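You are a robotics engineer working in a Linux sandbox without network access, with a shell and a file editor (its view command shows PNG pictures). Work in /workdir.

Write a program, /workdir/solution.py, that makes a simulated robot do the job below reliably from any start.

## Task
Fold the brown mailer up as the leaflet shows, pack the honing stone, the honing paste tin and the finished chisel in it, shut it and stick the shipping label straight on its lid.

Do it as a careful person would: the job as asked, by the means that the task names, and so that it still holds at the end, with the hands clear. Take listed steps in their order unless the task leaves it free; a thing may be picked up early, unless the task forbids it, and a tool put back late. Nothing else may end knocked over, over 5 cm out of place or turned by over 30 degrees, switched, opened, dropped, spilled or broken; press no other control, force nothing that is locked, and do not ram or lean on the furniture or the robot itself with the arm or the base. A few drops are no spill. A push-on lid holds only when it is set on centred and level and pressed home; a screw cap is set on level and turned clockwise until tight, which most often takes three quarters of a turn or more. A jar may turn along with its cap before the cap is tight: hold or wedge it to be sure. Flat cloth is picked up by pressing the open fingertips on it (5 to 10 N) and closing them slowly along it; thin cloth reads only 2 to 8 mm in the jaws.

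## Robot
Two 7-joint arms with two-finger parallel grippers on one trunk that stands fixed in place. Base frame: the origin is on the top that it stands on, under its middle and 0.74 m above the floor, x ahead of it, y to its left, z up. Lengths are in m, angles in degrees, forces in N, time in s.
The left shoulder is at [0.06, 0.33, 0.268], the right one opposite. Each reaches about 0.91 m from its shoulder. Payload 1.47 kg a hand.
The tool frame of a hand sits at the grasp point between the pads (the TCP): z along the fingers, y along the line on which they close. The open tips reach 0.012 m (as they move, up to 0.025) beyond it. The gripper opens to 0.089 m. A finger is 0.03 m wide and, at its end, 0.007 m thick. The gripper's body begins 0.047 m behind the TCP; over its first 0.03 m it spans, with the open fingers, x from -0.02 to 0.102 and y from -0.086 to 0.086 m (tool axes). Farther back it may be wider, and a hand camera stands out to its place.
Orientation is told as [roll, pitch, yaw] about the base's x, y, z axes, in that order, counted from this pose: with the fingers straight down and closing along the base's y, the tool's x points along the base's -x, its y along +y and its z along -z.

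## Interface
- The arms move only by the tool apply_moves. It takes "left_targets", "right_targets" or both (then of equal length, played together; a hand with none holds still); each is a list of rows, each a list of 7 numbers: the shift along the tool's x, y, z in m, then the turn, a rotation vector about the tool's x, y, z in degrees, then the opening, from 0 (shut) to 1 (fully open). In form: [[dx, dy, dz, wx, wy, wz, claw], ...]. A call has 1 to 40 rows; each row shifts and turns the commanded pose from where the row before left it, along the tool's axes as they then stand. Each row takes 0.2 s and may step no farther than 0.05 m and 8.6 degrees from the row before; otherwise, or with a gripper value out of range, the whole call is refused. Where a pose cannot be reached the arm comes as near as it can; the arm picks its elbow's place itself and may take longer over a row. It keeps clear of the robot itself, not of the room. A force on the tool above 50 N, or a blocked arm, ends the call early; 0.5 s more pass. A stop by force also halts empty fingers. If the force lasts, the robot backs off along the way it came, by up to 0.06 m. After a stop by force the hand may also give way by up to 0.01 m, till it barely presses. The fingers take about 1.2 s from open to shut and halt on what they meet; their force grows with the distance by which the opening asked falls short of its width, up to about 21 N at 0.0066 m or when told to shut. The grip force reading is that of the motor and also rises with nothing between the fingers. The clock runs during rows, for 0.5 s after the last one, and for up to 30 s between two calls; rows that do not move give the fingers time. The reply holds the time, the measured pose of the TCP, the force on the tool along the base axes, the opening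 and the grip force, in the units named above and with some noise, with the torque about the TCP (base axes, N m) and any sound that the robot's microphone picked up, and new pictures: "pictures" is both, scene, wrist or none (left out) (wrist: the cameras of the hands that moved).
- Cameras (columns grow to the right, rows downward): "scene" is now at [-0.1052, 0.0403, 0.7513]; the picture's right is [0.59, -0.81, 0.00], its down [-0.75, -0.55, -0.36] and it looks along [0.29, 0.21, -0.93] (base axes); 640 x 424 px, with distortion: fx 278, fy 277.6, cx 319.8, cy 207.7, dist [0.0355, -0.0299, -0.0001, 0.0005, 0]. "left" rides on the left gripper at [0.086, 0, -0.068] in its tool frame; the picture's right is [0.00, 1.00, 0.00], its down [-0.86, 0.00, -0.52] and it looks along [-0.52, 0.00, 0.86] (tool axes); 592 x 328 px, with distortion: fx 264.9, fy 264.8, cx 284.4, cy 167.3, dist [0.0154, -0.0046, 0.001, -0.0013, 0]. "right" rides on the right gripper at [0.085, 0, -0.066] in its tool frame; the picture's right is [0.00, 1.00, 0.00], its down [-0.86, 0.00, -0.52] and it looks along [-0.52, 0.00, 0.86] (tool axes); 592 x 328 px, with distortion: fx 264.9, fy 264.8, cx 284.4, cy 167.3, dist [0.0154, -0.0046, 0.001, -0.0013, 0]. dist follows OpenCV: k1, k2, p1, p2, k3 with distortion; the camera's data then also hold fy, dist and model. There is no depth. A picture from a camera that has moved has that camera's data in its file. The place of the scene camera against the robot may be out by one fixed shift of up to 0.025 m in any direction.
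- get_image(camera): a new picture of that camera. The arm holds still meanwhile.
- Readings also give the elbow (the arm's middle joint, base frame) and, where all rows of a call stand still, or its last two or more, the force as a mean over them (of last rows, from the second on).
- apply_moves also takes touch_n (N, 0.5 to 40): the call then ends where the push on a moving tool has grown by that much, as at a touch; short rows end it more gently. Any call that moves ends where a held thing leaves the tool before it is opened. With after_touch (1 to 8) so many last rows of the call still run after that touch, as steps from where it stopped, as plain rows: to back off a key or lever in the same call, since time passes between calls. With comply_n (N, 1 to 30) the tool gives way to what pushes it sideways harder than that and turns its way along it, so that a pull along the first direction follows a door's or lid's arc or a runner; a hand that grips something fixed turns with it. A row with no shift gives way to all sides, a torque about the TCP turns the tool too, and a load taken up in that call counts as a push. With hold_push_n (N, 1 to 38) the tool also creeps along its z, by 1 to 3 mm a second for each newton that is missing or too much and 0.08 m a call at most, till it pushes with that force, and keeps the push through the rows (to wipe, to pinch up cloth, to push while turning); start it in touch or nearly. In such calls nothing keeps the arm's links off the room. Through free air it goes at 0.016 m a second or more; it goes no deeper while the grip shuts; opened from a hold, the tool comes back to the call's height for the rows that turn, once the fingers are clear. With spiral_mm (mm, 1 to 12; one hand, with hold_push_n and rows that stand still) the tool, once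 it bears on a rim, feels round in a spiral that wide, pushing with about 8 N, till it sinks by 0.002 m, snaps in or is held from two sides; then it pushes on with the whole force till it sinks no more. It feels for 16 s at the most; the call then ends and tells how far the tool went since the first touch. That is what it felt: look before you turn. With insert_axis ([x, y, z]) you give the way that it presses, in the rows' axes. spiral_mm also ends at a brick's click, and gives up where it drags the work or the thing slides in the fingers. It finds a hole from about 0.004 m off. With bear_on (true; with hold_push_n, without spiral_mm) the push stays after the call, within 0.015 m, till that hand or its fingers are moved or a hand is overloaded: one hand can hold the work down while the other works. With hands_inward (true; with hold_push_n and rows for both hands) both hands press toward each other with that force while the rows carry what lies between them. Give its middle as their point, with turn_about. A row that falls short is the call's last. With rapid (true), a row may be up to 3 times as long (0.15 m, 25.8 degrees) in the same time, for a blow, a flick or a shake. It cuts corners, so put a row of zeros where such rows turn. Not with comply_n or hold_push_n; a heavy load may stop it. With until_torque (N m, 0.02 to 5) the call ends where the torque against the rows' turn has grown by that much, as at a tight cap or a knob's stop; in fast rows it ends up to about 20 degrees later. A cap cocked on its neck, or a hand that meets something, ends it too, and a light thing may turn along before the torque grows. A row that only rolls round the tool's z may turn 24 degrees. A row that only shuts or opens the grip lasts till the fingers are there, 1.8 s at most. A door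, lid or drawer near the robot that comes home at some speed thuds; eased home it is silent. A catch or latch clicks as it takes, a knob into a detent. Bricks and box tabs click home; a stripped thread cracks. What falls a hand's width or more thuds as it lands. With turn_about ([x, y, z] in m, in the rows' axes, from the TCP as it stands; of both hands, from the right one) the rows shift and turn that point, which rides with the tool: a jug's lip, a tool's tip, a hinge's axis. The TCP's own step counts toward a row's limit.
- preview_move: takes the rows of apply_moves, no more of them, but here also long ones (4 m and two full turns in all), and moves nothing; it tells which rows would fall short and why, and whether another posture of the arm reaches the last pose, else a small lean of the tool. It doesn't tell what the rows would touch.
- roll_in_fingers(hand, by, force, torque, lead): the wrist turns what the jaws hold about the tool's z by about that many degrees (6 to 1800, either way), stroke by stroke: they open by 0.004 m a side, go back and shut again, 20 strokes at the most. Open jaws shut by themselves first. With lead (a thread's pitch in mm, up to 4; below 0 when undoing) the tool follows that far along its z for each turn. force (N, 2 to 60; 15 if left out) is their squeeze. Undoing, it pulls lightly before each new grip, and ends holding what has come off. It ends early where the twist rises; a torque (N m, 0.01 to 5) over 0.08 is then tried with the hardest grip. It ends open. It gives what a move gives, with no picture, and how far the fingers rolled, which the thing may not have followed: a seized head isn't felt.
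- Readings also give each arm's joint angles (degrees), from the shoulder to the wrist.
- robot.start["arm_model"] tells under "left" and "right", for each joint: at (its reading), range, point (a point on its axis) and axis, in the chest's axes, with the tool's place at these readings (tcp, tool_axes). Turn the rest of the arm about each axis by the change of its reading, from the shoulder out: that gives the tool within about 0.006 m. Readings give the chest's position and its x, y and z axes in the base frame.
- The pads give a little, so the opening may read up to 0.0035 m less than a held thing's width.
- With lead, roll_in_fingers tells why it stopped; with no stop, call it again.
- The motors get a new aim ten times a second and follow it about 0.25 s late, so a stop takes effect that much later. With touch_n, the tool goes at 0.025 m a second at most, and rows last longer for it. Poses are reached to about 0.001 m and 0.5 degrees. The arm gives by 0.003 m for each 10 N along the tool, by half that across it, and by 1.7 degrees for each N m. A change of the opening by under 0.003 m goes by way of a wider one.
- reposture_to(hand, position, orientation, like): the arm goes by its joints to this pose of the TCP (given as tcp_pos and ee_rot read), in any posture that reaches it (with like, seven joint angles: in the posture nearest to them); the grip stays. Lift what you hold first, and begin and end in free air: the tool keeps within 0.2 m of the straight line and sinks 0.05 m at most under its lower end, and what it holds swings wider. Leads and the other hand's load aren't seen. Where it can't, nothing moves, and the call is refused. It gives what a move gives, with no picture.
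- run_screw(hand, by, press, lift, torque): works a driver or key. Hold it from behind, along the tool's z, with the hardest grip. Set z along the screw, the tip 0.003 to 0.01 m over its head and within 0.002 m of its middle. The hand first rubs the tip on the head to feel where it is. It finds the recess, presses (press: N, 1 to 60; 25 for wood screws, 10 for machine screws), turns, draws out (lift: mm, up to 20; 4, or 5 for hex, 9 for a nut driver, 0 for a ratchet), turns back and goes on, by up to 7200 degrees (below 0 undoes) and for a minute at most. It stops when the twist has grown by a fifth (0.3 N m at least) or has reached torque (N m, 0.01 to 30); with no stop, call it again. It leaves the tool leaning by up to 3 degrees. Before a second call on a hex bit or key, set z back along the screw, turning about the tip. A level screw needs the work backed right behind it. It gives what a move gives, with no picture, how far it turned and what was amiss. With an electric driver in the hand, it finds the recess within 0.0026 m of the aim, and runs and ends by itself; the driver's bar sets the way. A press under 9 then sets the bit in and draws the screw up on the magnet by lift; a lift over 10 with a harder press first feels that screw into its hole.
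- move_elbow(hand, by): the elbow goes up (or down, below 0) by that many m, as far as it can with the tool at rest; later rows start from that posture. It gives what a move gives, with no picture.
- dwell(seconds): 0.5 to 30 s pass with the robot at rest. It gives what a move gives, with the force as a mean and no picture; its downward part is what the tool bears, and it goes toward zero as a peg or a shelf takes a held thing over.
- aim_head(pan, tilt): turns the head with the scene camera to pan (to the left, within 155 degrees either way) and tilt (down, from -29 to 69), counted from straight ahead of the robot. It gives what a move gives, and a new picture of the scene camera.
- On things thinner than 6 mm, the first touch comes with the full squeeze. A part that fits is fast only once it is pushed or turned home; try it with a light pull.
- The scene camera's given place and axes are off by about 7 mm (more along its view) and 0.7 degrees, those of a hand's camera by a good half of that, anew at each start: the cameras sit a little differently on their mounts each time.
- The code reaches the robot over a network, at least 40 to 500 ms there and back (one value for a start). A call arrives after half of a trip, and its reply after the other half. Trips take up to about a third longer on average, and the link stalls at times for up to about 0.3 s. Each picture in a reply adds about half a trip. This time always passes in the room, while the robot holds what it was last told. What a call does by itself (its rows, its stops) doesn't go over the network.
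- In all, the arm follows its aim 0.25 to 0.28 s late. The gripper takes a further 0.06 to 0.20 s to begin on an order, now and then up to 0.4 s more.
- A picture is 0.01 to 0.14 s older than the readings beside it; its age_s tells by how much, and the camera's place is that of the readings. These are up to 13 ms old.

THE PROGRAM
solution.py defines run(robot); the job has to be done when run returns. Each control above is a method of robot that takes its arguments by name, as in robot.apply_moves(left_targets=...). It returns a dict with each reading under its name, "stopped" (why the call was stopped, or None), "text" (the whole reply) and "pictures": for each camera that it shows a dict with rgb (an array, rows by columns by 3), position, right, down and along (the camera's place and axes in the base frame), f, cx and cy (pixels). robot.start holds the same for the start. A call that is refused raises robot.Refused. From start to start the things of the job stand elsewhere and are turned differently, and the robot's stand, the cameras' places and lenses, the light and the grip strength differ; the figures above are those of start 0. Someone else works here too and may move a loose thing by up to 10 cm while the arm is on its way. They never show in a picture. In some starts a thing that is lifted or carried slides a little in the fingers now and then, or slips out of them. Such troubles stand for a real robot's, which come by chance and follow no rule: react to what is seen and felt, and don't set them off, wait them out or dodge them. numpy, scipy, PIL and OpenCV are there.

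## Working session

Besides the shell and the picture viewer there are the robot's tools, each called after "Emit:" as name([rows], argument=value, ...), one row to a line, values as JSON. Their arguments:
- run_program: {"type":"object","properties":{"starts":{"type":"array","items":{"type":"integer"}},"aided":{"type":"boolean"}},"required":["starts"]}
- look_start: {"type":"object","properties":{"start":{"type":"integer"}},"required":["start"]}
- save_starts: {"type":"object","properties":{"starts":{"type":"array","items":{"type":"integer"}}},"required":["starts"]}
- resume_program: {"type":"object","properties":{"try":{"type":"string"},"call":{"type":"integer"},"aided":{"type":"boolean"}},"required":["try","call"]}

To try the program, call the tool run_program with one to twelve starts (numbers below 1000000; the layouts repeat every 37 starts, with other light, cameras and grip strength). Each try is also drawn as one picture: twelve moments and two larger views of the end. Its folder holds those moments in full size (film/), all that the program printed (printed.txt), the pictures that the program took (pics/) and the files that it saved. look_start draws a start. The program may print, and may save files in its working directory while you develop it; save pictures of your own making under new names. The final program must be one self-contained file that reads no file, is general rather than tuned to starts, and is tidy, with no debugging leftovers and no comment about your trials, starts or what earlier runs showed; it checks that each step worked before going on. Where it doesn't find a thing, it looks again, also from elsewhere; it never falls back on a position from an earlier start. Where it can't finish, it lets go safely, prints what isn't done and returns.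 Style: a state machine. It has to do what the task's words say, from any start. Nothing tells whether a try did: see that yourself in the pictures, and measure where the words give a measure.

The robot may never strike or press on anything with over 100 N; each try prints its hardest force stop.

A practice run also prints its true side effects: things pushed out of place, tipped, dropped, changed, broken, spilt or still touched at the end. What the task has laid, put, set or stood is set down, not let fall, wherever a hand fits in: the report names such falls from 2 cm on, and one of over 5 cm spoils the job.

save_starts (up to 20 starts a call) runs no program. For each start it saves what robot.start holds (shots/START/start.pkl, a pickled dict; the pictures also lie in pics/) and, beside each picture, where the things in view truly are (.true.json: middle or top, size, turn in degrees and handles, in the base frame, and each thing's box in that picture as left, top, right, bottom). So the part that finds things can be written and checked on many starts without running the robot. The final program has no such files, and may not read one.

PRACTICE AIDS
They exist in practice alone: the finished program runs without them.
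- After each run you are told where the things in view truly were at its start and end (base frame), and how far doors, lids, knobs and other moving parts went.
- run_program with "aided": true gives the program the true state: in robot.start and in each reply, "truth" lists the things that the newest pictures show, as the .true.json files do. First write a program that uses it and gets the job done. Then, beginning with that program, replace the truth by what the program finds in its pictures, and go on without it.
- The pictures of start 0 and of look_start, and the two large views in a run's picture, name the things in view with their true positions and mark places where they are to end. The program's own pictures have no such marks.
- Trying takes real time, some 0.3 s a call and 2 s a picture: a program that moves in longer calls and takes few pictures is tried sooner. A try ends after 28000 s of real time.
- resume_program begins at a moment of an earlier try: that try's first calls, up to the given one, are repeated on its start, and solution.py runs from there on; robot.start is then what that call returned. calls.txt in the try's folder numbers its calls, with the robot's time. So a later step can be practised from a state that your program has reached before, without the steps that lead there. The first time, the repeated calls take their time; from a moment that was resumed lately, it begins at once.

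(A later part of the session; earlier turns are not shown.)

```bash
cd /workdir; cat src/ac_rig.py
```

```text
# ---------------------------------------------------------------- moving

MARGINS = vec(0.035, 0.02, 0.018, 0.0)          # that an arm keeps in free air: see Rig.gaps
JOINT_WEIGHTS = vec(30, 30, 20, 25, 15, 15, 6)   # steps to the radian, when a way is looked over
LEAST_GAPS = vec(-0.012, -1, -0.018, -0.02)     # and at its work; the balls are larger than the arm


def rows_of(start, waypoints, step, swing):
    """One pose per row. A waypoint is (position, axes, grip); what is left out or None stays."""
    (position, axes, grip), poses = start, []
    for waypoint in waypoints:
        given = (*waypoint, None, None)[:3]
        goal, goal_axes, grip = (old if new is None else new for new, old in zip(given, (position, axes, grip)))
        spin = Rotation.from_matrix(axes.T @ goal_axes).as_rotvec()
        rows = max(np.linalg.norm(goal - position) / step, np.degrees(np.linalg.norm(spin)) / swing)
        rows = max(1, int(np.ceil(rows - 1e-6)))
        for part in np.arange(1, rows + 1) / rows:
            poses.append((position + (goal - position) * part, axes @ Rotation.from_rotvec(spin * part).as_matrix(), grip))
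        position, axes = goal, goal_axes
    return poses


class Rig:
    """The robot, with the commanded pose of each hand kept in the base frame."""

    def __init__(self, robot):
        self.robot = robot
        self.reply = robot.start
        self.arms = {hand: Arm(hand, robot.start) for hand in HANDS}
        self.aim, self.grip = {}, {}
        self.loaded = set()         # hands whose commanded pose has crept away in a force-controlled move
        self.load = {hand: np.zeros((0, 3)) for hand in HANDS}      # points of what a hand carries, in its tool frame
        self.edge = 0.5             # of the table, ahead of the robot
        self.keep_off()
        for hand in HANDS:
            self.resync(hand)
            self.grip[hand] = float(np.clip(self.width(hand) / SPAN, 0, 1))

    def call(self, name, **arguments):
        self.reply = {**self.reply, **getattr(self.robot, name)(**arguments)}
        return self.reply

    def pose(self, hand):
        axes = Rotation.from_euler("xyz", self.reply[hand + "_ee_rot"], degrees=True).as_matrix()
        return vec(*self.reply[hand + "_tcp_pos"]), axes @ HOME_AXES

    def joints(self, hand):
        return np.radians(self.reply[hand + "_joint angles"])

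    def balls(self, hand):
        return self.arms[hand].balls(self.joints(hand)[None], self.width(hand) / SPAN)

    def width(self, hand):
        return self.reply[hand + "_gripper_width"]

    def force(self, hand):
        return vec(*self.reply[hand + "_wrist_force"])

    def tip(self, hand, side=None):
        position, axes = self.pose(hand)
        return position + tip_offset(axes, self.width(hand) / SPAN, side)

    def resync(self, hand):
        self.aim[hand] = self.pose(hand)

    def play(self, paths, step=0.045, swing=8.4, carrying=False, **options):
        """Runs waypoints for one or both hands. Returns why the move ended early, or None.
        Card that slips off the fingers ends it only when they are carrying."""
        plans = {hand: rows_of((*self.aim[hand], self.grip[hand]), path, step, swing) for hand, path in paths.items()}
        length = max(len(plan) for plan in plans.values())
        for hand, plan in plans.items():
            self.check(hand, plan)
        for plan in plans.values():
            plan += plan[-1:] * (length - len(plan))
        for first in range(0, length, 40):
            targets = {}
            for hand, plan in plans.items():
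                rows = targets[hand + "_targets"] = []
                for goal, goal_axes, grip in plan[first:first + 40]:
                    position, axes = self.aim[hand]
                    spin = np.degrees(Rotation.from_matrix(axes.T @ goal_axes).as_rotvec())
                    rows.append([float(v) for v in (*(axes.T @ (goal - position)), *spin, grip)])
                    self.aim[hand], self.grip[hand] = (goal, goal_axes), grip
            reply = self.call("apply_moves", **targets, **options)
            reason = reply["stopped"] or ("out of reach" if "out of reach" in reply["text"] else None)
            for hand in plans:
                if "hold_push_n" in options:
                    self.loaded.add(hand)
                if reason or hand in self.loaded:
                    self.resync(hand)
                if "hold_push_n" not in options:
                    self.loaded.discard(hand)
            if reason and "held thing left" in reason and not carrying:
                row = re.search(r"row (\d+)", reason)
                rest = first + int(row[1]) - 1 if row else min(first + 40, length) - 1
                return self.play({hand: plan[rest:] for hand, plan in plans.items()}, step, swing, **options)
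            if reason:
                return reason
        return None

    def check(self, hand, poses):
        """Refuses poses on which the arm would come to harm."""
        postures, reached = self.arms[hand].follow(self.joints(hand)[None], poses)
        if not reached.all():
            raise Failed("a pose is out of the " + hand + " arm's reach")
        gaps = self.gaps(hand, postures[0], poses[-1][2])
        if (gaps.min(0) < np.minimum(gaps[0] - 0.004, LEAST_GAPS)).any():
            self.why = gaps[0], gaps.min(0)  #DEBUG
            raise Failed("the " + hand + " arm has no room for a move")

    def together(self, paths, **options):
        """As play, where nothing but a touch that was asked for may end the move. Tells whether one did."""
        reason = self.play(paths, **options)
        if reason and "changed by as much as was asked" not in reason:
            raise Failed("a move ended early: " + reason)
        return bool(reason)

    def move(self, hand, waypoints, **options):
        return self.together({hand: waypoints}, **options)

    def shift(self, hand, by, grip=None, **options):
        return self.move(hand, [(self.aim[hand][0] + by, None, grip)], **options)

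    def set_grip(self, hand, grip):
        return self.move(hand, [(None, None, grip)])

    def travel(self, hand, goal, then=(), carrying=False):
        """Brings a hand to goal through free air, in a posture from which it can go on along the waypoints then."""
        start = (*self.aim[hand], self.grip[hand])
        goal = rows_of(start, [goal], 9, 360)[-1]
        lifted, first = self.clear_of(hand, self.joints(hand), start)
        for posture in self.postures_for(hand, goal, then):
            hover, last = self.clear_of(hand, posture, goal)
            way = self.way_between(hand, first, last)
            if way is not None:
                break
        else:
            raise NoWay("no free way was found for the " + hand + " hand")
        if lifted is not start:
            self.move(hand, [lifted], carrying=carrying)
        way = np.vstack([self.arms[hand].stops(a, b) for a, b in zip(way, way[1:])])
        places, axes = self.arms[hand].chain(way)[:2]
        places[-1], axes[-1] = hover[:2]
        for posture, pose in zip(way, zip(places, axes)):
            self.swing(hand, posture, pose, carrying)
        if hover is not goal or goal[2] != start[2]:
            self.move(hand, [hover, goal], carrying=carrying)

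    def swing(self, hand, posture, pose, carrying):
        """Goes straight to a posture, joint by joint."""
        orientation = Rotation.from_matrix(pose[1] @ HOME_AXES).as_euler("xyz", degrees=True)
        for _ in range(2):
            try:
                reason = self.call("reposture_to", hand=hand, position=pose[0].tolist(), orientation=orientation.tolist(),
                                   like=np.degrees(posture).tolist())["stopped"]
            except self.robot.Refused as refusal:
                raise NoWay("the " + hand + " arm refused a move: " + str(refusal)) from None
            self.loaded.discard(hand)
            self.aim[hand] = self.pose(hand) if reason else pose
            if not reason:
                return
            if carrying or "held thing left" not in reason:
                break
        raise Failed("a move ended early: " + reason)

    def postures_for(self, hand, goal, then):
        """The postures in which the arm can take a pose and the waypoints after it; the roomiest first."""
        arm, swivels = self.arms[hand], vec(0, 25, -25, 50, -50)
        joints, off = arm.natural(np.tile(goal[0], (5, 1)), np.tile(goal[1], (5, 1, 1)), swivels)
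        postures, reached = arm.follow(joints, [goal] + rows_of(goal, then, 0.06, 15))
        gaps = np.array([self.gaps(hand, row[1:], goal[2]).min(0) for row in postures])
        room = np.minimum(gaps - MARGINS, 0.02)[:, [0, 2, 3]].sum(1) - 0.0001 * np.abs(swivels)
        fit = reached.all(1) & (off < 0.003) & (gaps >= LEAST_GAPS + 0.004).all(1)
        return [postures[k, 1] for k in np.argsort(-room) if fit[k]][:2]

    def clear_of(self, hand, posture, pose):
        """The nearest pose above or behind this one in which the hand has room all round, and its posture."""
        options = []
        for direction in (UP, -pose[1][:, 2], unit(UP + 2 * side_of(hand) * EY)):
            poses = [pose] + [(pose[0] + by * direction, *pose[1:]) for by in np.arange(0.015, 0.22, 0.015)]
            (postures,), (reached,) = self.arms[hand].follow(posture[None], poses)
            gaps = np.minimum(*(self.gaps(hand, postures[1:], grip) for grip in (pose[2], self.grip[hand])))
            fit = np.logical_and.accumulate(reached & (gaps >= np.minimum(gaps[0] - 0.002, LEAST_GAPS + 0.004)).all(1))
            room = np.where(fit, np.minimum(gaps - MARGINS, 0.005) @ vec(0.5, 1, 0.5, 0) - 0.0004 * np.arange(len(gaps)), -1)
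            end = room.argmax()
            options.append((room[end] + 3 * gaps[:end + 1, 1].min(), poses[end], postures[end + 1]))
        return max(options, key=lambda option: option[0])[1:]

    def way_between(self, hand, first, last):
        """Postures from first to last, with room for the arm on the straight way from each to the next; or None.
        Trees of such ways are grown from both ends till they meet."""
        arm, ends = self.arms[hand], np.array([first, last])
        end_places, end_gaps = arm.chain(ends)[0], self.gaps(hand, ends, self.grip[hand])

        def farthest(a, b):
            """How far the arm gets on the way from a to b."""
            postures = np.linspace(a, b, int(np.abs(b - a) @ JOINT_WEIGHTS) + 3)
            away = 0.15 * np.linalg.norm(arm.chain(postures)[0][:, None] - end_places, axis=2)
            needed = np.minimum(MARGINS, (end_gaps - 0.005 + away[..., None]).min(1))
            free = (self.gaps(hand, postures, self.grip[hand]) >= needed).all(1)
            return b if free.all() else postures[max(0, free.argmin() - 3)]

        def grow(tree, toward):
            branch = tree[np.linalg.norm((np.array([way[-1] for way in tree]) - toward) * JOINT_WEIGHTS, axis=1).argmin()]
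            end = farthest(branch[-1], toward)
            if np.abs(end - branch[-1]).max() < 0.05 and end is not toward:
                return branch
            tree.append(branch + [end])
            return tree[-1]

        if farthest(first, last) is last:
            return [first, last]
        trees = [[first]], [[last]]
        for number, posture in enumerate(arm.sample(ends, 400)):
            way = grow(trees[number % 2], posture)
            rest = grow(trees[1 - number % 2], way[-1])
            if rest[-1] is way[-1]:
                way = (way + rest[-2::-1])[::-1 if number % 2 else 1]
                for at in range(len(way)):
                    seen = (k for k in range(len(way) - 1, at + 1, -1) if farthest(way[at], way[k]) is way[k])
                    del way[at + 1:next(seen, at + 1)]
                return way
        return None

    def lift_elbow(self, hand):
        """Brings up an elbow that has sunk to one side, while the hand stays."""
        arm, (position, axes) = self.arms[hand], self.pose(hand)
        postures = np.vstack([self.joints(hand), arm.natural(position[None], axes[None])[0]])
        sunk = np.diff(arm.chain(postures)[2][:, 3, 2])[0]
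        gaps = self.gaps(hand, postures, self.grip[hand])
        if sunk > 0.008 and (gaps[1] > np.minimum(gaps[0], MARGINS) - 0.002).all():
            self.call("move_elbow", hand=hand, by=float(sunk))

    def gaps(self, hand, postures, grip):
        """For each posture, as in MARGINS: the arm's distance from the other one, the hand's and the arm's from what
        stands about, and its ease."""
        arm = self.arms[hand]
        centres, radii = balls = arm.balls(postures, grip)
        places, axes = arm.chain(postures)[:2]
        centres = np.concatenate([places[:, None] + self.load[hand] @ axes.transpose(0, 2, 1), centres], 1)
        radii, split = np.r_[np.full(len(self.load[hand]), 0.015), radii], len(self.load[hand]) + HAND_BALLS
        about = self.obstacles.query(centres[:, :-UPPER_ARM_BALLS], distance_upper_bound=0.15)[0]
        about = np.minimum(about, centres[:, :-UPPER_ARM_BALLS, 2]) - radii[:-UPPER_ARM_BALLS]
        return np.stack([balls_gap((centres, radii), self.balls(other(hand))), about[:, :split].min(1), about[:, split:].min(1),
                         arm.ease(postures, balls, self.edge)], 1)

    def surroundings(self, *point_sets):
        return spatial.cKDTree(np.vstack([TRUNK, LEAFLET + self.edge * EX, *point_sets]))

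    def keep_off(self, *point_sets):
        self.obstacles = self.surroundings(*point_sets)

    def push(self, hand, waypoints, direction, force, **options):
        """Runs waypoints while the hand keeps up a force along direction."""
        axis = [float(v) for v in self.aim[hand][1].T @ unit(direction)]
        return self.move(hand, waypoints, hold_push_n=force, insert_axis=axis, **options)

    def press(self, hand, force, bias=0.0):
        """From just above a surface: down to the touch, then a push that lasts while the other hand works.
        The arm pushes askew at first; that is taken out, but for the sideways force bias."""
        if not self.shift(hand, -0.03 * UP, touch_n=4, step=0.005):
            raise Failed("nothing was felt under the holding hand")
        self.push(hand, STILL * 4, -UP, force, bear_on=True)
        for _ in range(2):
            askew = self.force(hand) * vec(1, 1, 0) + bias
            if np.linalg.norm(askew) > 2:
                self.push(hand, [(self.aim[hand][0] + 0.00055 * askew,)] + STILL * 2, -UP, force, bear_on=True)
```

```bash
cd /workdir; cat src/b_mailer.py src/c_paths.py src/d_handling.py
```

```text
# ---------------------------------------------------------------- the mailer

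CARD = 0.003
FRONT, BACK, LID, TUCK = 0.0615, -0.0617, -0.125, -0.243        # creases of the flat blank, along its x
EAR, SIDE, TOP, INNER, WING = 0.1049, 0.1083, 0.1713, 0.1781, 0.097     # and along its y
WALL = 0.063
SIDE_REACH = 0.239
SIDES = (1, -1)


def blank_panels():
    """name: (parent, a point of the crease, the way from it to the free edge, outline), as the blank lies flat.
    Its x runs from the middle of the base to the front wall, its y to the left."""
    def mirrored(half):
        return half + [(x, -y) for x, y in half[::-1]]

    def both_ends(half):
        return half + [(-x, y) for x, y in half[::-1]]

    panels = {"base": (None, None, None, mirrored([(61.5, 108.3), (-61.7, 108.3)])),
              "front": ("base", FRONT * EX, EX, mirrored([(61.5, 104.9), (124.5, 104.9)])),
              "back": ("base", BACK * EX, -EX, mirrored([(-61.7, 104.9), (-125, 104.9)])),
              "lid": ("back", LID * EX, -EX, mirrored([(-125, 97), (-243, 97)])),
              "tuck": ("lid", TUCK * EX, -EX, mirrored([(-243, 92), (-288, 92), (-300, 80)]))}
    ear = [(65, 104.9), (65, 162), (105, 162), (121, 145), (121, 104.9)]
    for side in SIDES:
        for name, parent, crease, outline in (
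                ("front ear", "front", EAR, ear), ("back ear", "back", EAR, [(-x, y) for x, y in ear]),
                ("outer", "base", SIDE, both_ends([(63, 108.3), (63, 171.3)])),
                ("top", ("outer", side), TOP, both_ends([(60, 171.3), (60, 178.1)])),
                ("inner", ("top", side), INNER, both_ends([(58, 178.1), (55, 239)])),
                ("wing", "lid", WING, [(-125, 97), (-140, 125), (-178, 150), (-219, 150), (-240, 97)])):
            panels[name, side] = (parent, side * crease * EY, side * EY, [(x, side * y) for x, y in outline])
    return {name: (*panel[:3], np.array(panel[3]) / 1000) for name, panel in panels.items()}


PANELS = blank_panels()


class Mailer:
    """Where the mailer stands and how far each crease is folded, in degrees."""

    def __init__(self, centre, facing, folds=None):
        self.centre, self.facing = vec(centre[0], centre[1], 0), facing
        self.x, self.y = vec(cos(facing), sin(facing), 0), vec(-sin(facing), cos(facing), 0)
        self.folds = {name: 0.0 for name in PANELS if name != "base"} | (folds or {})

    def folded(self, folds):
        return Mailer(self.centre, self.facing, self.folds | folds)

    def moved(self, centre, facing):
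        return Mailer(centre, facing, self.folds)

    def at(self, x, y, z=0.0):
        return self.centre + x * self.x + y * self.y + z * UP

    def local(self, points):
        return (points - self.centre) @ np.stack([self.x, self.y, UP], 1)

    def frame(self, name):
        """Rotation and shift that take a panel from the flat blank, whose mid-plane is z = 0, to its place."""
        parent, crease, outward, _ = PANELS[name]
        if parent is None:
            return np.stack([self.x, self.y, UP], 1), self.centre + CARD / 2 * UP
        rotation, shift = self.frame(parent)
        fold = turn(np.cross(outward, UP), self.folds[name])
        return rotation @ fold, shift + rotation @ (crease - fold @ crease)

    def on(self, name, x, y, inward=0.0):
        rotation, shift = self.frame(name)
        return rotation @ vec(x, y, inward) + shift

    def against(self, name, x, y, axes, grip=0.0, finger=None, face=-1):
        """The waypoint at which a hand, or its finger that lies toward finger, just touches a panel's outer (-1)
        or inner (1) face, with the tip beside that place of the panel."""
        rotation, shift = self.frame(name)
        position, points = tip_at(self.on(name, x, y), axes, grip, finger)[0], hand_points(grip)
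        if finger is not None:
            points = points[points[:, 1] * (axes[:, 1] @ finger) > 0]
        away = face * rotation[:, 2]
        away = unit(away - max(0, away @ axes[:, 2]) * axes[:, 2])
        local, local_away = (position + points @ axes.T - shift) @ rotation, away @ rotation
        needed = (face * CARD / 2 - local[:, 2]) / local_away[2]
        meets = within(PANELS[name][3], (local + np.outer(needed, local_away))[:, :2])
        return position + needed[meets].max(initial=0) * away, axes, grip

    def points(self, spacing=0.02):
        """Points all over the card."""
        found = []
        for name, (*_, outline) in PANELS.items():
            rotation, shift = self.frame(name)
            found.append(spread(outline, spacing) @ rotation[:, :2].T + shift)
        return np.vstack(found)


def within(outline, points):
    """Which of the points lie in a convex outline."""
    edges = np.roll(outline, -1, 0) - outline
    away = points[:, None] - outline
    turns = edges[:, 0] * away[..., 1] - edges[:, 1] * away[..., 0]
    return (turns >= 0).all(1) | (turns <= 0).all(1)


def spread(outline, spacing):
    """Points along a convex outline and within it."""
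    rim = np.vstack([np.linspace(a, b, int(np.linalg.norm(b - a) / spacing) + 2)[:-1]
                     for a, b in zip(outline, np.roll(outline, -1, 0))])
    middle = outline.mean(0)
    rings = int(np.ptp(outline, axis=0).min() / 2 / spacing) + 1
    return np.vstack([middle + (rim - middle) * part / rings for part in range(1, rings + 1)] + [middle])


def arc(outward, degrees, radius, behind=0.0):
    """From a level crease to a point of its flap, which lay toward outward and is folded up by degrees;
    behind is the distance from the flap's mid-plane toward its outer face."""
    return (radius * cos(degrees) + behind * sin(degrees)) * outward + (radius * sin(degrees) - behind * cos(degrees)) * UP


# ---------------------------------------------------------------- where the hands go on the mailer

def both_sides(folds):
    """Folds by panel; a name that both sides have stands for both."""
    return {name: angle for name in PANELS for kind, angle in folds.items() if kind in (name, name[0])}


STARTED = {"front": 47, "back": 31, "lid": 3}               # how the card comes to rest after each stage
WALLS_UP = both_sides({"front": 89, "back": 66, "lid": 4, "front ear": -30})
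EARS_IN = WALLS_UP | both_sides({"back": 55, "front ear": 88, "back ear": 89})
TRAY = EARS_IN | both_sides({"back": 84, "lid": -14, "outer": 90, "top": 84, "inner": 95})
OPEN = TRAY | both_sides({"lid": -17, "wing": 87, "tuck": 52})
SHUT = OPEN | {"back": 87, "lid": 94, "tuck": 90}
SIDE_X = 0.014                      # where along a side wall the fingers work


def on_base(box, side, lean):
    """The hand that holds the base down while the one on that side raises the front wall."""
    return tip_at(box.at(-0.018, (0.008 - 0.001 * lean) * side), tool_axes(side * box.y, -side * box.y, lean), 0)


def scoop_path(box, side):
    """The outer finger slips under the front wall's edge and lifts it."""
    crease, axes = box.on("base", FRONT, 0.06 * side), tool_axes(-side * box.y, box.x, 25)
    tips = [crease + (WALL + ahead) * box.x + 0.002 * UP for ahead in (0.008, -0.003)]
    tips += [crease + arc(box.x, angle, WALL, CARD / 2) + depth * axes[:, 2] for angle, depth in
             ((14, 0.007), (22, 0.008), (30, 0.01), (40, 0.014), (50, 0.021), (58, 0.028), (63, 0.033))]
    return [tip_at(tip, axes, 0.33, box.x) for tip in tips]


def on_front_wall(box, side, angle, grip=0.0):
    """A hand that has the front wall, at that angle, between its fingers."""
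    return tip_at(box.on("base", FRONT, 0.06 * side) + arc(box.x, angle, 0.03),
                  tool_axes(-side * box.y, box.x, 90 - angle), grip)


def base_lifted(box, side, tilt):
    """That hand, as it tips the base up about the back crease."""
    place, axes, grip = turned(on_front_wall(box, side, 65 - tilt * 2 / 3), box.on("base", BACK, 0), turn(-box.y, tilt))
    return place + 0.003 * sin(tilt) * UP, axes, grip


def on_flat_lid(box, side):
    return tip_at(box.at(-0.15, 0.07 * side, 0.005), tool_axes(side * box.y, side * box.y, 12), 0)


def on_flat_side(box, side):
    return tip_at(box.at(0.01, 0.185 * side), tool_axes(box.x, side * box.y, 39), 0)


def front_path(box, side):
    """A finger lays the front wall over the base; the last waypoint is that of a firm crease."""
    rows = np.vstack([keyframes([(min(box.folds["front"] - 10, 70), 0.036), (85, 0.046), (120, 0.05), (140, 0.054)], 16), (160, 0.055)])
    return [box.folded({"front": angle}).against("front", FRONT + reach, 0.088 * side, tool_axes(box.x)) for angle, reach in rows]


def back_path(box, side):
    """A finger lifts the lid by that wing, and slides down it to lay the back wall over the base."""
    axes, rest, way = tool_axes(side * box.y), box.folds["back"], []
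    for back, lid, reach, y in keyframes([(rest - 8, box.folds["lid"] - 3, 0.115, 0.131), ((rest + 85) / 2, 13, 0.146, 0.131),
                                          (85, 17, 0.15, 0.131), (107, 20, 0.14, 0.126), (120, 12, 0.1, 0.104),
                                          (131, 4, 0.066, 0.088), (142, 0, 0.054, 0.085)], 25):
        name = ("wing", side) if y > WING + 0.007 else "lid" if reach > WALL else "back"
        way.append(box.folded({"back": back, "lid": lid}).against(name, BACK - reach, y * side, axes))
    return way


def holding(box, side, angle, grip=0.0):
    """The hand on that side when it holds the front wall, at that angle, out of the other hand's way."""
    return tip_at(box.on("base", FRONT, 0.03 * side) + arc(box.x, angle, 0.024),
                  turn(box.y, 90 - angle) @ tool_axes(side * box.y, side * box.y, 22), grip)


def carrying_path(grip, box, goal):
    """A hand with that grip on the mailer slides it to goal."""
    return [moved(turned(grip, box.centre, turn(UP, (goal.facing - box.facing) * part)), (goal.centre - box.centre) * part)
            for part in np.linspace(0, 1, 6)]


def ear_path(box, end, side):
    """A finger turns an ear right round; at the back the hand leans out of the way of the lid and its wing."""
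    name, way = ("front ear" if end > 0 else "back ear", side), []
    table = [(0, 90, 14), (168, 90, 14)] if end > 0 else [(0, 90, 47), (45, 90, 44), (88, 85, 30), (132, 75, 18), (176, 60, 16)]
    for angle, bearing, lean in keyframes(table, 21):
        axes = tool_axes(box.x, cos(bearing) * box.x + sin(bearing) * side * box.y, lean)
        way.append(box.folded({name: angle}).against(name, end * 0.087, side * (EAR + 0.04), axes))
    behind = 0.014 + 0.057 * sin(max(0, -box.folds[name]))
    return [(way[0][0] + end * behind * box.x, *way[0][1:])] + way


def on_back_ear(box, side, back, grip=0.0):
    """A hand that has that ear between its fingers, with the back wall at that angle."""
    bent = box.folded({"back": back, ("back ear", side): 90})
    rotation = bent.frame(("back ear", side))[0]
    axes = framed(side * rotation[:, 1], rotation[:, 0]) @ turn(EY, -22)
    return tip_at(bent.on(("back ear", side), BACK - 0.02, side * (EAR + 0.033)), axes, grip)


def under_side(box, side):
    return tip_at(box.at(SIDE_X, side * (SIDE_REACH - 0.019), 0.02), tool_axes(box.x, side * box.y, 45), 0)


def side_path(box, side):
    """The inner finger lifts the side, lays it over the ears and rolls its end down, while the outer one backs the wall."""
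    way, inward = [], -side * box.y
    for outer, top, inner, reach, lean, grip in keyframes([
            (14, 6, 6, 0.04, 45, 0), (50, 8, 8, 0.04, 42, 0), (88, 10, 10, 0.04, 32, 0.3),
            (91, 45, 15, 0.041, 30, 0.72), (91, 70, 20, 0.041, 26, 0.72)], 21):
        bent = box.folded({("outer", side): outer, ("top", side): top, ("inner", side): inner})
        way.append(bent.against(("inner", side), SIDE_X, side * (INNER + reach), tool_axes(box.x, -inward, lean), grip, inward))
    for down, reach, lean in keyframes([(8, 0.043, 24), (28, 0.048, 17), (48, 0.053, 8), (66, 0.057, 0)], 16):
        bent = box.folded({("outer", side): 90, ("top", side): 90, ("inner", side): down})
        tip = bent.on(("inner", side), SIDE_X, side * (INNER + reach), -CARD / 2)
        grip = (SIDE + CARD / 2 - side * box.local(tip)[1]) / cos(lean) / SPAN
        way.append(tip_at(tip, tool_axes(box.x, -inward, lean), grip, inward))
    return way


def on_side_wall(box, side, grip=0.1):
    """A hand that has a rolled side between its fingers."""
    return tip_at(box.at(SIDE_X, side * EAR, 0.011), tool_axes(box.x), grip)


def on_side_top(box, side):
    return tip_at(box.at(SIDE_X, side * EAR, 0.066), tool_axes(box.x, side * box.y, 10), 0)


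def lid_back_path(box, side):
    return [box.folded({"lid": angle}).against("tuck", -0.278, 0.045 * side, tool_axes(box.x), face=1)
            for angle in np.linspace(box.folds["lid"] + 8, -42, 9)]


def on_wing(box, side, lid, angle, grip=0.0):
    bent = box.folded({"lid": lid, ("wing", side): angle})
    rotation = bent.frame(("wing", side))[0]
    return tip_at(bent.on(("wing", side), -0.198, side * 0.132), framed(side * rotation[:, 1], rotation[:, 0]) @ turn(EY, -12), grip)


def pinch_path(box, side):
    """From the side, one finger lays the wing against the lid while the other comes to back the lid."""
    way, lid = [], box.frame("lid")[0]
    normal, axes = lid[:, 2], framed(side * box.y, lid[:, 0]) @ turn(EY, -55)
    for angle, spare in keyframes([(box.folds["wing", side] - 14, 0.014), (90, 0.012), (125, 0.004), (160, 0)], 13):
        place = box.folded({("wing", side): angle}).against(("wing", side), -0.198, side * (WING + 0.039), axes, 0.4, normal)[0]
        pad = place + tip_offset(axes, 0.4, normal)
        way.append(tip_at(pad, axes, ((pad - box.on("lid", LID, 0, -CARD / 2)) @ normal + spare) / SPAN, normal))
    return way


def on_tuck(box, side, lid, angle, grip=0.0):
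    bent = box.folded({"lid": lid, "tuck": angle})
    return tip_at(bent.on("tuck", TUCK - 0.027, side * 0.03), framed(side * box.y, bent.frame("tuck")[0][:, 0]), grip)


def tuck_path(box, side, table, count):
    """A fingertip leads the tuck. Rows of the table: the lid's slope, the tuck's fold, the hand's lean."""
    return [box.folded({"lid": 180 - box.folds["back"] - slope, "tuck": tuck}).against(
                "tuck", TUCK - 0.035, 0.01 * side, tool_axes(side * box.y, box.x, lean), 0.47, box.x)
            for slope, tuck, lean in keyframes(table, count)]


def lowering_path(box, side):
    start = 180 - box.folds["back"] - box.folds["lid"]
    return tuck_path(box, side, [(start + 8, box.folds["tuck"] - 4, 0), (min(86, start), 62, 5), (58, 76, 14)], 11)


def on_lid(box, side, slope, lean, grip):
    """The same hand, as its other finger bears on the lid."""
    return box.folded({"back": 90, "lid": 90 - slope}).against(
        "lid", TUCK + 0.03, 0.01 * side, tool_axes(side * box.y, box.x, lean), grip, -box.x)


def backstop(box, side, behind):
    """Open fingers behind the back wall, which keep the tray from sliding."""
    return tip_at(box.at(BACK - 0.015 - behind, 0.022 * side, 0.042), tool_axes(-box.x, -box.x + side * box.y, 17), 0.7)


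# ---------------------------------------------------------------- holding and letting go

class Handling:
    """Keeps track of what each hand is at, so that it can always get away."""

    def engage(self, hand, kind, opening=None, back=0.06):
        self.busy[hand] = (kind, opening, back)

    def holds(self, hand, kind):
        return hand in self.busy and self.busy[hand][0] == kind

    def let_go(self, *hands):
        for hand in hands:
            if hand in self.busy:
                _, opening, back = self.busy.pop(hand)
                if opening is not None:
                    self.rig.set_grip(hand, opening)
                self.rig.load[hand] = np.zeros((0, 3))
                self.rig.move(hand, [backed(self.rig.aim[hand], back)])

    def stand_by(self, *hands):
        """Takes hands out of the way, to where their cameras watch the mailer."""
        for hand in hands:
            self.let_go(hand)
            centre = self.box.centre
            post = view(vec(max(centre[0], 0.3), centre[1], 0.06), 52 * side_of(hand), 0.37, 47)
            if np.linalg.norm(post[0] - self.rig.aim[hand][0]) > 0.04:
                try:
                    self.rig.travel(hand, post)
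                except NoWay:
                    self.go(hand, parked(hand))

    def go(self, hand, waypoint, then=(), carrying=False):
        """Takes a hand through free air; the other one makes way if it must and can."""
        try:
            self.rig.travel(hand, waypoint, then, carrying)
        except NoWay:
            if other(hand) in self.busy:
                raise
            self.rig.travel(other(hand), parked(other(hand)))
            self.rig.travel(hand, waypoint, then, carrying)

    def reach(self, hand, kind, way, opening=None, back=0.06):
        """Brings a hand to the start of the way on which it is to work on something."""
        self.let_go(hand)
        self.go(hand, way[0], way[1:])
        self.engage(hand, kind, opening, back)

    def grasp(self, hand, kind, way, opening=0.3):
        """Takes hold of the card at the start of that way, coming along the fingers."""
        self.reach(hand, kind, [backed(way[0], 0.04), *way], opening, 0.07)
        if self.rig.move(hand, way[:1], touch_n=9):
            raise Failed("a finger landed on the " + kind)
        self.rig.set_grip(hand, 0)
        if self.rig.width(hand) < 0.0015:
            raise Failed("the " + kind + " was not caught")

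    def hold_down(self, hand, kind, waypoint, force, bias=0.0):
        if not self.holds(hand, kind):
            self.reach(hand, kind, [moved(waypoint, 0.018 * UP), waypoint], back=0.05)
            self.rig.press(hand, force, bias)

    def carry(self, hand, goal):
        """Slides the mailer over the table to goal, by the grip that this hand has on it."""
        way = carrying_path(self.rig.aim[hand], self.box, goal)
        self.rig.move(hand, [moved(pose, 0.0025 * UP) for pose in way] + way[-1:], step=0.02, swing=4)
        self.box = self.box.moved(goal.centre, goal.facing)
        self.look()

    def bring(self, stage, side=None):
        """Sees that the mailer stands where that stage of the work has room; with side, that hand ends holding
        its front wall."""
        goal, box = self.places[stage][0], self.box
        astray = np.linalg.norm(goal.centre - box.centre) > 0.022 or abs(goal.facing - box.facing) > 6
        if side is None and not astray:
            return
        grips = [hand for hand in HANDS if self.holds(hand, "front wall") or (side is None and self.holds(hand, "side wall"))]
        hand = near_hand(side) if side else grips[0] if grips else min(HANDS, key=lambda hand: self.awkwardness(
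            hand, carrying_path(holding(box, side_of(hand), 89), box, goal), self.rig.surroundings(self.feeder_points()), 0.02)[0].max())
        self.stand_by(other(hand))
        if hand not in grips:
            self.let_go(hand)
            box = self.look()
            self.grasp(hand, "front wall", carrying_path(holding(box, side_of(hand), box.folds["front"], 0.4), box, goal), 0.4)
            self.look()
        if astray:
            self.carry(hand, goal)
```

```bash
cd /workdir; cat src/e_fold.py src/f_room.py
```

```text
# ---------------------------------------------------------------- folding

EAR_SET = 74                        # an ear that rests at this fold lets its side come up
WING_SET = 78                       # and a wing at this fold goes into the tray
ROLLED_WIDTH = 0.0112               # of a side between the fingers, with its tabs in their slots
SEATED_HEIGHT = 0.0695              # of the fingertips on a side that is home


class Folding:
    """The steps of the leaflet up to the open tray."""

    def pry(self, hand, crease, outward):
        """Bends up the front wall as it lies flat: the flank of the shut fingers presses on its cut edge and takes it along."""
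        rig = self.rig
        start = tip_at(crease + (WALL + 0.021) * outward + 0.011 * UP, tool_axes(outward), 0)
        self.reach(hand, "edge", [start, moved(start, 0.03 * UP - 0.035 * outward)], back=0.03)
        rig.shift(hand, -0.0135 * UP, touch_n=2, step=0.004)
        floor = rig.pose(hand)[0][2]
        for _ in range(6):
            before = rig.pose(hand)[0]
            hover = rig.aim[hand][0] + (floor + 0.0004 - before[2]) * UP
            felt = rig.move(hand, [(hover,), (hover - 0.009 * outward,)], touch_n=2.5, step=0.002)
            if felt and (before - rig.pose(hand)[0]) @ outward < 0.0012:
                break
        else:
            raise Failed("the edge of the card was not felt")
        for force in (8, 13):
            rig.push(hand, STILL * 3, -outward - 0.2 * UP, force)
        seated = rig.aim[hand][0] - arc(outward, 0, WALL)
        rig.push(hand, [(seated + arc(outward, a, WALL),) for a in np.linspace(4, 40, 10)], -arc(outward, 13, 1), 13)
        rig.shift(hand, arc(outward, 0, WALL + 0.012) - arc(outward, 40, WALL) * vec(1, 1, 0), step=0.015)

    def raise_front_wall(self):
        rig, side = self.rig, self.front_side
        hand, holder = near_hand(side), near_hand(-side)
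        self.stand_by(hand)
        self.hold_down(holder, "base", on_base(self.box, side, self.base_lean), 26, 6 * self.box.x)
        box = self.look()
        if box.folds["front"] < 10:
            self.pry(hand, box.on("base", FRONT, 0.028 * side), box.x)
            box = self.look({"front": 16})
            if box.folds["front"] < 8:
                raise Failed("the front wall did not come up")
        way = scoop_path(box, side)
        self.reach(hand, "front wall", way + carrying_path(on_front_wall(box, side, 65), box, self.places["lift"][0]), 0.3)
        rig.move(hand, way[1:2] + STILL, step=0.005)
        rig.move(hand, way[2:], step=0.01)
        rig.move(hand, [on_front_wall(box, side, 65, 0.2)], step=0.004)
        rig.set_grip(hand, 0)
        if rig.width(hand) < 0.0015:
            raise Failed("the front wall was not caught")
        self.box = box.folded({"front": 65})
        self.stand_by(holder)
        self.look({"front": 65})

    def start_back_wall(self):
        """Breaks the back crease: the base is tipped up by its front wall while the lid is held flat."""
        rig, side = self.rig, self.front_side
        hand, holder = near_hand(side), near_hand(-side)
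        self.stand_by(holder)
        if not self.holds(hand, "front wall"):
            self.grasp(hand, "front wall", [on_front_wall(self.box, side, self.box.folds["front"], 0.4)])
            rig.move(hand, [on_front_wall(self.box, side, 65)])
            self.look({"front": 65})
        self.bring("lift", side)
        box = self.box
        rig.move(hand, [on_front_wall(box, side, angle) for angle in (72, 80, 88, 95, 102, 94, 86, 78, 70, 65)])
        self.reach(holder, "lid", [backed(on_flat_lid(box, -side), 0.015)], back=0.2)
        rig.move(holder, [on_flat_lid(box, -side)], step=0.005)
        rig.move(hand, [base_lifted(box, side, tilt) for tilt in (*np.linspace(0, 90, 16), *np.linspace(90, 42, 7))])
        self.let_go(holder)
        rig.move(hand, [base_lifted(box, side, tilt) for tilt in np.linspace(42, 0, 7)])
        self.stand_by(holder)
        self.look(STARTED | {"front": 65})
        self.bring("walls")
        self.let_go(hand)
        self.look(STARTED)

    def hold_blank(self):
        """Holds the blank down by one side. Gives that side and the free hand."""
        self.bring("walls")
        side = self.places["walls"][1]
        if not self.holds(near_hand(side), "side"):
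            self.stand_by(near_hand(-side))
            self.hold_down(near_hand(side), "side", on_flat_side(self.look(), side), 18)
        self.look()
        return side, near_hand(-side)

    def crease_front_wall(self):
        """Lays the wall right over and presses its crease, so that it stays upright."""
        side, hand = self.hold_blank()
        rig, way = self.rig, front_path(self.box, side)
        self.reach(hand, "wall", way)
        rig.move(hand, way[:-1], step=0.015)
        for force in (20, 27, 31, 35, 38):
            short = way[-1][0] - rig.pose(hand)[0]
            if short[2] > -0.002:
                break
            rig.push(hand, STILL * 4, short * vec(1, 1, 0) + 2 * short[2] * UP, force)
        rig.move(hand, way[-2:4:-1])
        self.stand_by(hand)
        self.look(both_sides({"front": 90, "front ear": -34}))

    def raise_back_wall(self):
        side, hand = self.hold_blank()
        rig, box = self.rig, self.box
        way = back_path(box, side)
        self.reach(hand, "wall", way, back=0.03)
        rig.move(hand, way[:21], step=0.02)
        rig.move(hand, way[21:], step=0.01)
        rig.move(hand, way[20:3:-1], step=0.03)
        self.let_go(other(hand))
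        rig.shift(hand, -0.02 * box.x)
        self.box = box.folded({"back": 70})
        self.stand_by(other(hand), hand)
        self.look({"back": 70, "lid": 5})

    def fold_ears(self, side):
        rig, hand = self.rig, near_hand(side)
        self.bring(("ears", side), -side)
        for end, name in ((-1, ("back ear", side)), (1, ("front ear", side))):
            if self.box.folds[name] < EAR_SET:
                way = ear_path(self.box, end, side)
                self.reach(hand, "ear", [backed(way[0], 0.05), *way], back=0.065)
                rig.move(hand, way + STILL, step=0.02)
                rig.move(hand, way[:-10:-1])
                self.let_go(hand)
                self.look({name: 88, "back": 55})

    def take_back_ear(self, side):
        """Draws the back wall upright by that ear."""
        rig, hand, box = self.rig, near_hand(side), self.box
        way = [on_back_ear(box, side, back) for back in np.linspace(box.folds["back"], 84, 7)]
        self.grasp(hand, "back ear", [on_back_ear(box, side, box.folds["back"], 0.33), *way], 0.33)
        rig.move(hand, way)
        self.look({"back": 84})

    def bend_lid_back(self, side):
        """Makes room above the tray."""
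        hand, way = near_hand(side), lid_back_path(self.box, side)
        self.reach(hand, "lid", way, back=0.04)
        self.rig.move(hand, way + way[-2::-1], step=0.03)
        self.let_go(hand)
        self.look({"lid": -14})

    def fold_side(self, side):
        """The other hand holds the back wall upright for the first side, and the first side for the second."""
        rig, hand, holder = self.rig, near_hand(side), near_hand(-side)
        self.bring("sides")
        if not self.holds(holder, "side wall"):
            self.stand_by(hand, holder)
            self.look()
            if self.is_rolled(-side):
                self.grasp(holder, "side wall", [on_side_wall(self.box, -side, 0.35)])
            else:
                self.take_back_ear(-side)
        if self.is_rolled(-side) and self.box.folds["lid"] > -7:
            self.bend_lid_back(side)
        box = self.box
        way = side_path(box, side)
        if box.folds["outer", side] < 15:
            below = under_side(box, side)
            self.reach(hand, "side", [moved(below, 0.03 * side * box.y + 0.004 * UP), *way])
            lift = [turned(rig.aim[holder], box.on("base", 0, -side * SIDE), turn(side * box.x, tilt)) for tilt in np.linspace(0, 10, 6)]
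            rig.move(holder, lift)
            rig.move(hand, [below], step=0.015)
            rig.together({holder: lift[::-1], hand: [(below[0] + (way[0][0] - below[0]) * part,) for part in np.linspace(0, 1, 6) ** 2]})
        else:
            first = int(np.clip((box.folds["outer", side] - 30) / 7.3, 0, 6))
            way[:first] = way[first:first + 1] * first
            self.reach(hand, "side", way)
        rig.move(hand, way[:11], step=0.02)
        self.engage(hand, "side", 0.72, 0.08)
        box = self.look({("outer", side): 89, ("top", side): 10, ("inner", side): 10})
        way = side_path(box, side)
        if rig.move(hand, way[11:], step=0.015, touch_n=18):
            raise Failed("a side would not roll in")
        shut = on_side_wall(box, side)
        rig.move(hand, [(way[-1][0] + (shut[0] - way[-1][0]) * part, None, way[-1][2] * (1 - part))
                        for part in (0.2, 0.4, 0.6, 0.8, 1)] + STILL * 3)
        self.engage(hand, "side wall", 0.3, 0.075)
        for force in (8, 14, 20):
            if rig.width(hand) > ROLLED_WIDTH:
                rig.push(hand, STILL * 6, side * box.y, force)
        if rig.width(hand) > ROLLED_WIDTH:
            raise Failed("the tabs of a side did not reach their slots")
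        self.box = box.folded({("outer", side): 90, ("top", side): 74, ("inner", side): 106})
        if not self.is_rolled(-side):
            self.let_go(holder)
            rig.lift_elbow(hand)
        self.look()

    def is_rolled(self, side):
        return self.box.folds["outer", side] > 80 and self.box.folds["top", side] + self.box.folds["inner", side] > 160

    def hold_tray(self, side, stage):
        """Presses on the top of that side, which also takes its tabs home."""
        hand = near_hand(side)
        self.bring(stage)
        if not self.holds(hand, "side top"):
            if not self.holds(other(hand), "side wall") and not self.holds(other(hand), "side top"):
                self.stand_by(other(hand))
            self.let_go(hand)
            self.hold_down(hand, "side top", on_side_top(self.look(), side), 22)
            if self.rig.tip(hand)[2] > SEATED_HEIGHT:
                raise Failed("a side would not go home")
            self.box = self.box.folded({("top", side): 84, ("inner", side): 95})
            self.stand_by(other(hand))
        return self.look()

    def fold_wing(self, side):
        rig, hand, box = self.rig, near_hand(side), self.hold_tray(-side, ("wing", side))
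        name, upright = ("wing", side), 90 - box.folds["back"]
        if box.folds[name] < 45:
            way = [on_wing(box, side, upright, angle) for angle in (*np.linspace(box.folds[name], 125, 17), *np.linspace(125, 68, 8))]
            self.grasp(hand, "wing", [on_wing(box, side, (box.folds["lid"] + upright) / 2, box.folds[name], 0.55), *way])
            rig.move(hand, way)
            self.let_go(hand)
            box = self.look({name: 64, "lid": -4})
        way = pinch_path(box, side)
        self.reach(hand, "wing", [moved(way[0], 0.03 * side * box.y), *way], 0.6, 0.03)
        rig.move(hand, way + STILL * 4, step=0.01)
        rig.move(hand, way[:1:-1] + [(way[0][0] + 0.02 * side * box.y,)])
        self.box = box.folded({name: 87})
        self.stand_by(hand)
        self.look({name: 87, "lid": -6})

    def fold_tuck(self):
        side = self.places["tuck"][1]
        rig, hand, box = self.rig, near_hand(side), self.hold_tray(-side, "tuck")
        lid, tuck = box.folds["lid"], box.folds["tuck"]
        way = [on_tuck(box, side, *at) for at in (*keyframes([(lid, tuck + 10), (-48, 55), (-52, 104)], 15),
                                                  *keyframes([(-52, 104), (-20, 55)], 6))]
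        self.grasp(hand, "tuck", [on_tuck(box, side, lid, tuck + (90 - box.folds["back"] - lid) / 2, 0.6), *way])
        rig.move(hand, way)
        self.box = box.folded({"lid": -17, "tuck": 52})
        self.stand_by(hand, other(hand))
        self.look({"lid": -17, "tuck": 52})


# ---------------------------------------------------------------- finding room on the table

def stage_poses(stage, side, label_side):
    """For a mailer at the origin: the mailer, the points of it that must be on the table, and the most
    telling moments of that stage, each with the waypoints of one hand or both."""
    own, far, flat = near_hand(side), near_hand(-side), Mailer((0, 0), 0)
    if stage == "lift":
        moments = [{own: base_lifted(flat, side, tilt), far: on_flat_lid(flat, -side)} for tilt in (0, 90)]
        return flat.folded({"front": 65}), [(0.0, 0.1), (0.0, -0.1)], moments + [{own: on_front_wall(flat, side, 102)}]
    if stage == "walls":
        box, holder = flat.folded(STARTED), on_flat_side(flat, side)
        moments = [{own: holder, far: pose} for pose in front_path(box, side)[::16] + back_path(box, side)[::8]]
        return box, [(0.025, 0.19 * side), (0.03, 0)], moments
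    if stage == "sides":
        box, tray = flat.folded(EARS_IN), flat.folded(TRAY)
        moments = [{far: on_back_ear(box, -side, 55, 0.33)}]
        moments += [{far: on_back_ear(box, -side, 84), own: pose} for pose in [under_side(box, side)] + side_path(box, side)[18::18]]
        moments += [{own: on_side_wall(box, side), far: pose} for pose in
                    [under_side(box, -side)] + side_path(box, -side)[18::18] + lid_back_path(tray, -side)[::4]]
        return box, [(0.02, 0.1), (0.02, -0.1)], moments
    if stage in ("tuck", ("wing", side)):
        box = flat.folded(TRAY)
        poses = [on_tuck(box, side, -6, 0), on_tuck(box, side, -52, 104)] if stage == "tuck" else [
            on_wing(box, side, 0, 0), on_wing(box, side, 6, 125), pinch_path(box.folded({("wing", side): 64}), side)[0]]
        return box, [(0.035, -0.105 * side), (0.01, 0.105 * side)], [{far: on_side_top(box, -side), own: pose} for pose in poses]
    if stage == "finish":
        box = flat.folded(OPEN)
        moments = [{own: lowering_path(box, side)[0]}]
        moments += [{far: backstop(box, -side, 0.02), own: pose} for pose in (lowering_path(box, side)[-1], on_lid(box, side, 0, 12, 0.65))]
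        moments += [{near_hand(label_side): laying_path(box, label_side)[-1], near_hand(-label_side): on_laid_label(box, -label_side)}]
        return box, [(0.05, 0.06), (0.05, -0.06)], moments
    box = flat.folded(WALLS_UP)
    moments = [{far: holding(box, -side, 89), own: pose} for pose in ear_path(box, -1, side)[::7] + ear_path(box, 1, side)[::21]]
    return box, [(0.03, 0)], moments


STAGES = {"lift": SIDES, "walls": SIDES, ("ears", 1): (1,), ("ears", -1): (-1,), "sides": SIDES,
          ("wing", 1): (1,), ("wing", -1): (-1,), "tuck": SIDES, "finish": SIDES}


def placed(points, poses):
    """Points of a mailer at the origin, for each pose (x, y, facing) of it."""
    turns = Rotation.from_euler("z", poses[:, 2:], degrees=True).as_matrix()
    return points @ turns.transpose(0, 2, 1) + (poses * vec(1, 1, 0))[:, None]


class Room:
    """Works out where on the table each stage of the work is done, and where things can wait."""

    def feeder_points(self):
        centre, facing = self.feeder
        top = spread(np.array([(0.05, 0.06), (0.05, -0.06), (-0.095, -0.06), (-0.095, 0.06)]), 0.015)
        return np.vstack([np.c_[top, np.full(len(top), z)] for z in (0, -0.035, -0.07)]) @ turn(UP, facing).T + centre

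    def standing_points(self):
        points = self.box.points()
        return points[points[:, 2] > 0.01]

    def note_obstacles(self):
        self.rig.keep_off(self.box.points(), self.feeder_points(), *(item.points() for item in self.items.values()))

    def awkwardness(self, hand, waypoints, about, margin, swivel=0):
        """A cost for each waypoint, which is nought where the arm is at ease and has room; and the arm's balls."""
        arm = self.rig.arms[hand]
        joints, off = arm.natural(np.array([pose[0] for pose in waypoints]), np.array([pose[1] for pose in waypoints]), swivel)
        centres, radii = balls = arm.balls(joints, waypoints[0][2])
        gaps = (about.query(centres[:, :-UPPER_ARM_BALLS], distance_upper_bound=0.1)[0] - radii[:-UPPER_ARM_BALLS]).min(1)
        ease, wrist, elbow = arm.ease(joints, balls, self.rig.edge), np.degrees(joints[:, 5]), np.degrees(joints[:, 3])
        costs = 10 * (off > 0.003) + 3 * np.maximum(0, 0.06 - ease) + 40 * np.maximum(0, 0.012 - ease) + 40 * np.maximum(0, margin - gaps)
        return costs + 0.01 * np.maximum(0, 15 - wrist) + 0.004 * np.maximum(0, 70 - elbow), balls

    def rate(self, stage, side, poses):
        """For each pose of the mailer: how awkward that stage would be there, and the points that it takes up
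        just above the table."""
        box, feet, moments = stage_poses(stage, side, self.label_side)
        about, card = self.rig.surroundings(self.feeder_points()), box.points(0.03)
        turns = Rotation.from_euler("z", poses[:, 2:], degrees=True).as_matrix()
        costs = 40 * np.maximum(0, placed(np.c_[feet, np.zeros(len(feet))], poses)[..., 0].max(1) - self.table[0])
        costs += 40 * np.maximum(0, 0.015 - self.feeder_tree.query(placed(card, poses), distance_upper_bound=0.1)[0].min(1))
        costs += 12 * np.maximum(0, 0.01 - trunk_gap(placed(card, poses)).min(1))
        low, worst = [card[card[:, 2] < 0.035]], np.zeros(len(poses))
        for moment in moments:
            balls = []
            for hand, (place, axes, grip) in moment.items():
                cost, hull = self.awkwardness(hand, [(at[0], rotation @ axes, grip) for at, rotation in zip(placed(place[None], poses), turns)],
                                              about, 0.015)
                worst, fingers = np.maximum(worst, cost), place + hand_points(grip)[::7] @ axes.T
                balls.append(hull)
                low.append(fingers[fingers[:, 2] < 0.035])
            if len(balls) == 2:
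                links = [balls_gap((a[0][:, HAND_BALLS + 3:], a[1][HAND_BALLS + 3:]), b) for a, b in (balls, balls[::-1])]
                worst = np.maximum(worst, 30 * np.maximum(0, 0.003 - balls_gap(*balls)) + 8 * np.maximum(0, 0.05 - np.min(links, 0)))
        return costs + worst, np.vstack(low)

    def plan_places(self):
        """Picks the hands that start on the front wall and take the label, then a place and a side for each stage."""
        box, fixed = self.box, self.rig.surroundings()
        self.feeder_tree = spatial.cKDTree(self.feeder_points())
        reaching = {side: self.awkwardness(near_hand(side), [on_label(self.label, side, 5, 0, 0.2, out) for out in (0, 0.05)], fixed, 0.01)
                    for side in SIDES}
        self.label_side = min(SIDES, key=lambda side: reaching[side][0].max() - 0.05 * side)
        starts = {side: min((self.rate_start(side, lean), lean) for lean in (0, 8, 14, 20, 26)) for side in SIDES}
        poses = np.array([(x, y, facing) for x in min(self.table[0] - 0.03, 0.39) - vec(0, 0.025, 0.05, 0.08)
                          for y in np.arange(-0.24, 0.25, 0.04) if self.table[1] + 0.15 < y < self.table[2] - 0.15
                          for facing in range(-30, 31, 10)])
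        items = [spatial.cKDTree(item.points()[:, :2]) for item in self.items.values()]
        blank, last, self.zones = Mailer((0, 0), 0, {"front": 65}).points(0.04), vec(*box.centre[:2], box.facing), {}
        for number, (stage, sides) in enumerate(STAGES.items()):
            costs, lows = zip(*(self.rate(stage, side, poses) for side in sides))
            costs = np.array(costs) + 0.001 * np.abs(poses[:, 2])
            costs += np.linalg.norm((poses - last) * vec(1, 1, 0.002), axis=1) * 0.5
            costs += (np.abs(poses - last).max(1) > 0.001) * (0.15 if number > 4 else 0.02)
            swept = lows[0] if number > 4 else blank
            swept = np.concatenate([placed(swept, last + (poses - last) * part) for part in (0.33, 0.67)], 1)
            narrow = min(0.015, self.feeder_tree.query(placed(blank, last[None]))[0].min() - 0.002)
            costs += 40 * np.maximum(0, narrow - self.feeder_tree.query(swept, distance_upper_bound=0.1)[0].min(1))
            taken = [np.concatenate([placed(low, poses), swept], 1)[..., :2] for low in lows]
            costs += [sum(0.07 * (item.query(zone, distance_upper_bound=0.1)[0].min(1) < 0.02) for item in items) + np.zeros(len(poses))
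                      for zone in taken]
            if stage == "lift":
                costs += [[starts[side][0]] for side in sides]
            if stage == "finish":
                hull = reaching[self.label_side][1]
                card = placed(Mailer((0, 0), 0, SHUT).points(0.03), poses), np.zeros(1)
                costs += 30 * np.maximum(0, 0.02 - balls_gap(card, (hull[0].reshape(-1, 3), np.tile(hull[1], 2))))
            side, best = np.unravel_index(costs.argmin(), costs.shape)
            self.costs[stage] = costs.min()
            last = poses[best]
            self.places[stage] = Mailer(last[:2], last[2]), sides[side]
            self.zones[stage] = taken[side][best]
            items = [item for item in items if item.query(self.zones[stage])[0].min() >= 0.02]
        self.front_side = self.places["lift"][1]
        self.base_lean = starts[self.front_side][1]

    def rate_start(self, side, lean):
        """How awkward it would be to raise the front wall with the hand of that side, the other leaning that much."""
        box, about = self.box, self.rig.surroundings(self.feeder_points())
        edge = tip_at(box.at(FRONT + 0.055, 0.028 * side, 0.04), tool_axes(box.x), 0)
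        work, balls = self.awkwardness(near_hand(side), [edge, on_front_wall(box, side, 65)], about, 0.01)
        hold, hull = self.awkwardness(near_hand(-side), [on_base(box, side, lean)], about, 0.01)
        return work.max() + hold[0] + 30 * max(0, 0.003 - balls_gap(balls, hull).min()) + 0.008 * lean

    def zone(self, stages):
        """What the mailer takes up now, and with the fingers in these stages."""
        front = self.box.folded({"front": 0}).at(FRONT + WALL + 0.02, np.linspace(-0.09, 0.09, 7)[:, None])
        return spatial.cKDTree(np.vstack([self.box.points()[:, :2], front[:, :2] if self.box.folds["front"] < 35 else np.zeros((0, 2)),
                                          *(self.zones[stage] for stage in stages)]))

    def in_the_way(self, stages):
        """The name of an item that lies in the way of these stages, or None."""
        zone = self.zone(stages)
        gaps = {name: zone.query(item.points()[:, :2])[0].min() for name, item in self.items.items()}
        return min(gaps, key=gaps.get) if min(gaps.values()) < 0.017 else None

    def depots(self, item):
        """Free places for an item: on the table, and clear of the work that is left and of everything else."""
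        zone = self.zone(self.stages_left())
        rest = spatial.cKDTree(np.vstack([self.feeder_points()] + [thing.points() for thing in self.items.values() if thing.name != item.name])[:, :2])
        poses = np.array([(x, y, facing) for x in np.arange(0.06, self.table[0], 0.025) for y in np.arange(self.table[1], self.table[2], 0.025)
                          for facing in range(0, 360, 45)])
        points = placed(Item(item.name, (0, 0, 0), 0).points(), poses)
        free = ((points[..., 0] < self.table[0] - 0.012) & (points[..., 1] > self.table[1] + 0.012) & (points[..., 1] < self.table[2] - 0.012)
                & (trunk_gap(points) > 0.02)).all(1)
        poses, points = poses[free], points[free, :, :2]
        room = np.minimum(zone.query(points, distance_upper_bound=0.1)[0].min(1) - 0.032, rest.query(points, distance_upper_bound=0.1)[0].min(1) - 0.04)
        poses = poses[room > 0]
        return [Item(item.name, (x, y, 0), facing) for x, y, facing in poses[::len(poses) // 300 + 1]]
```

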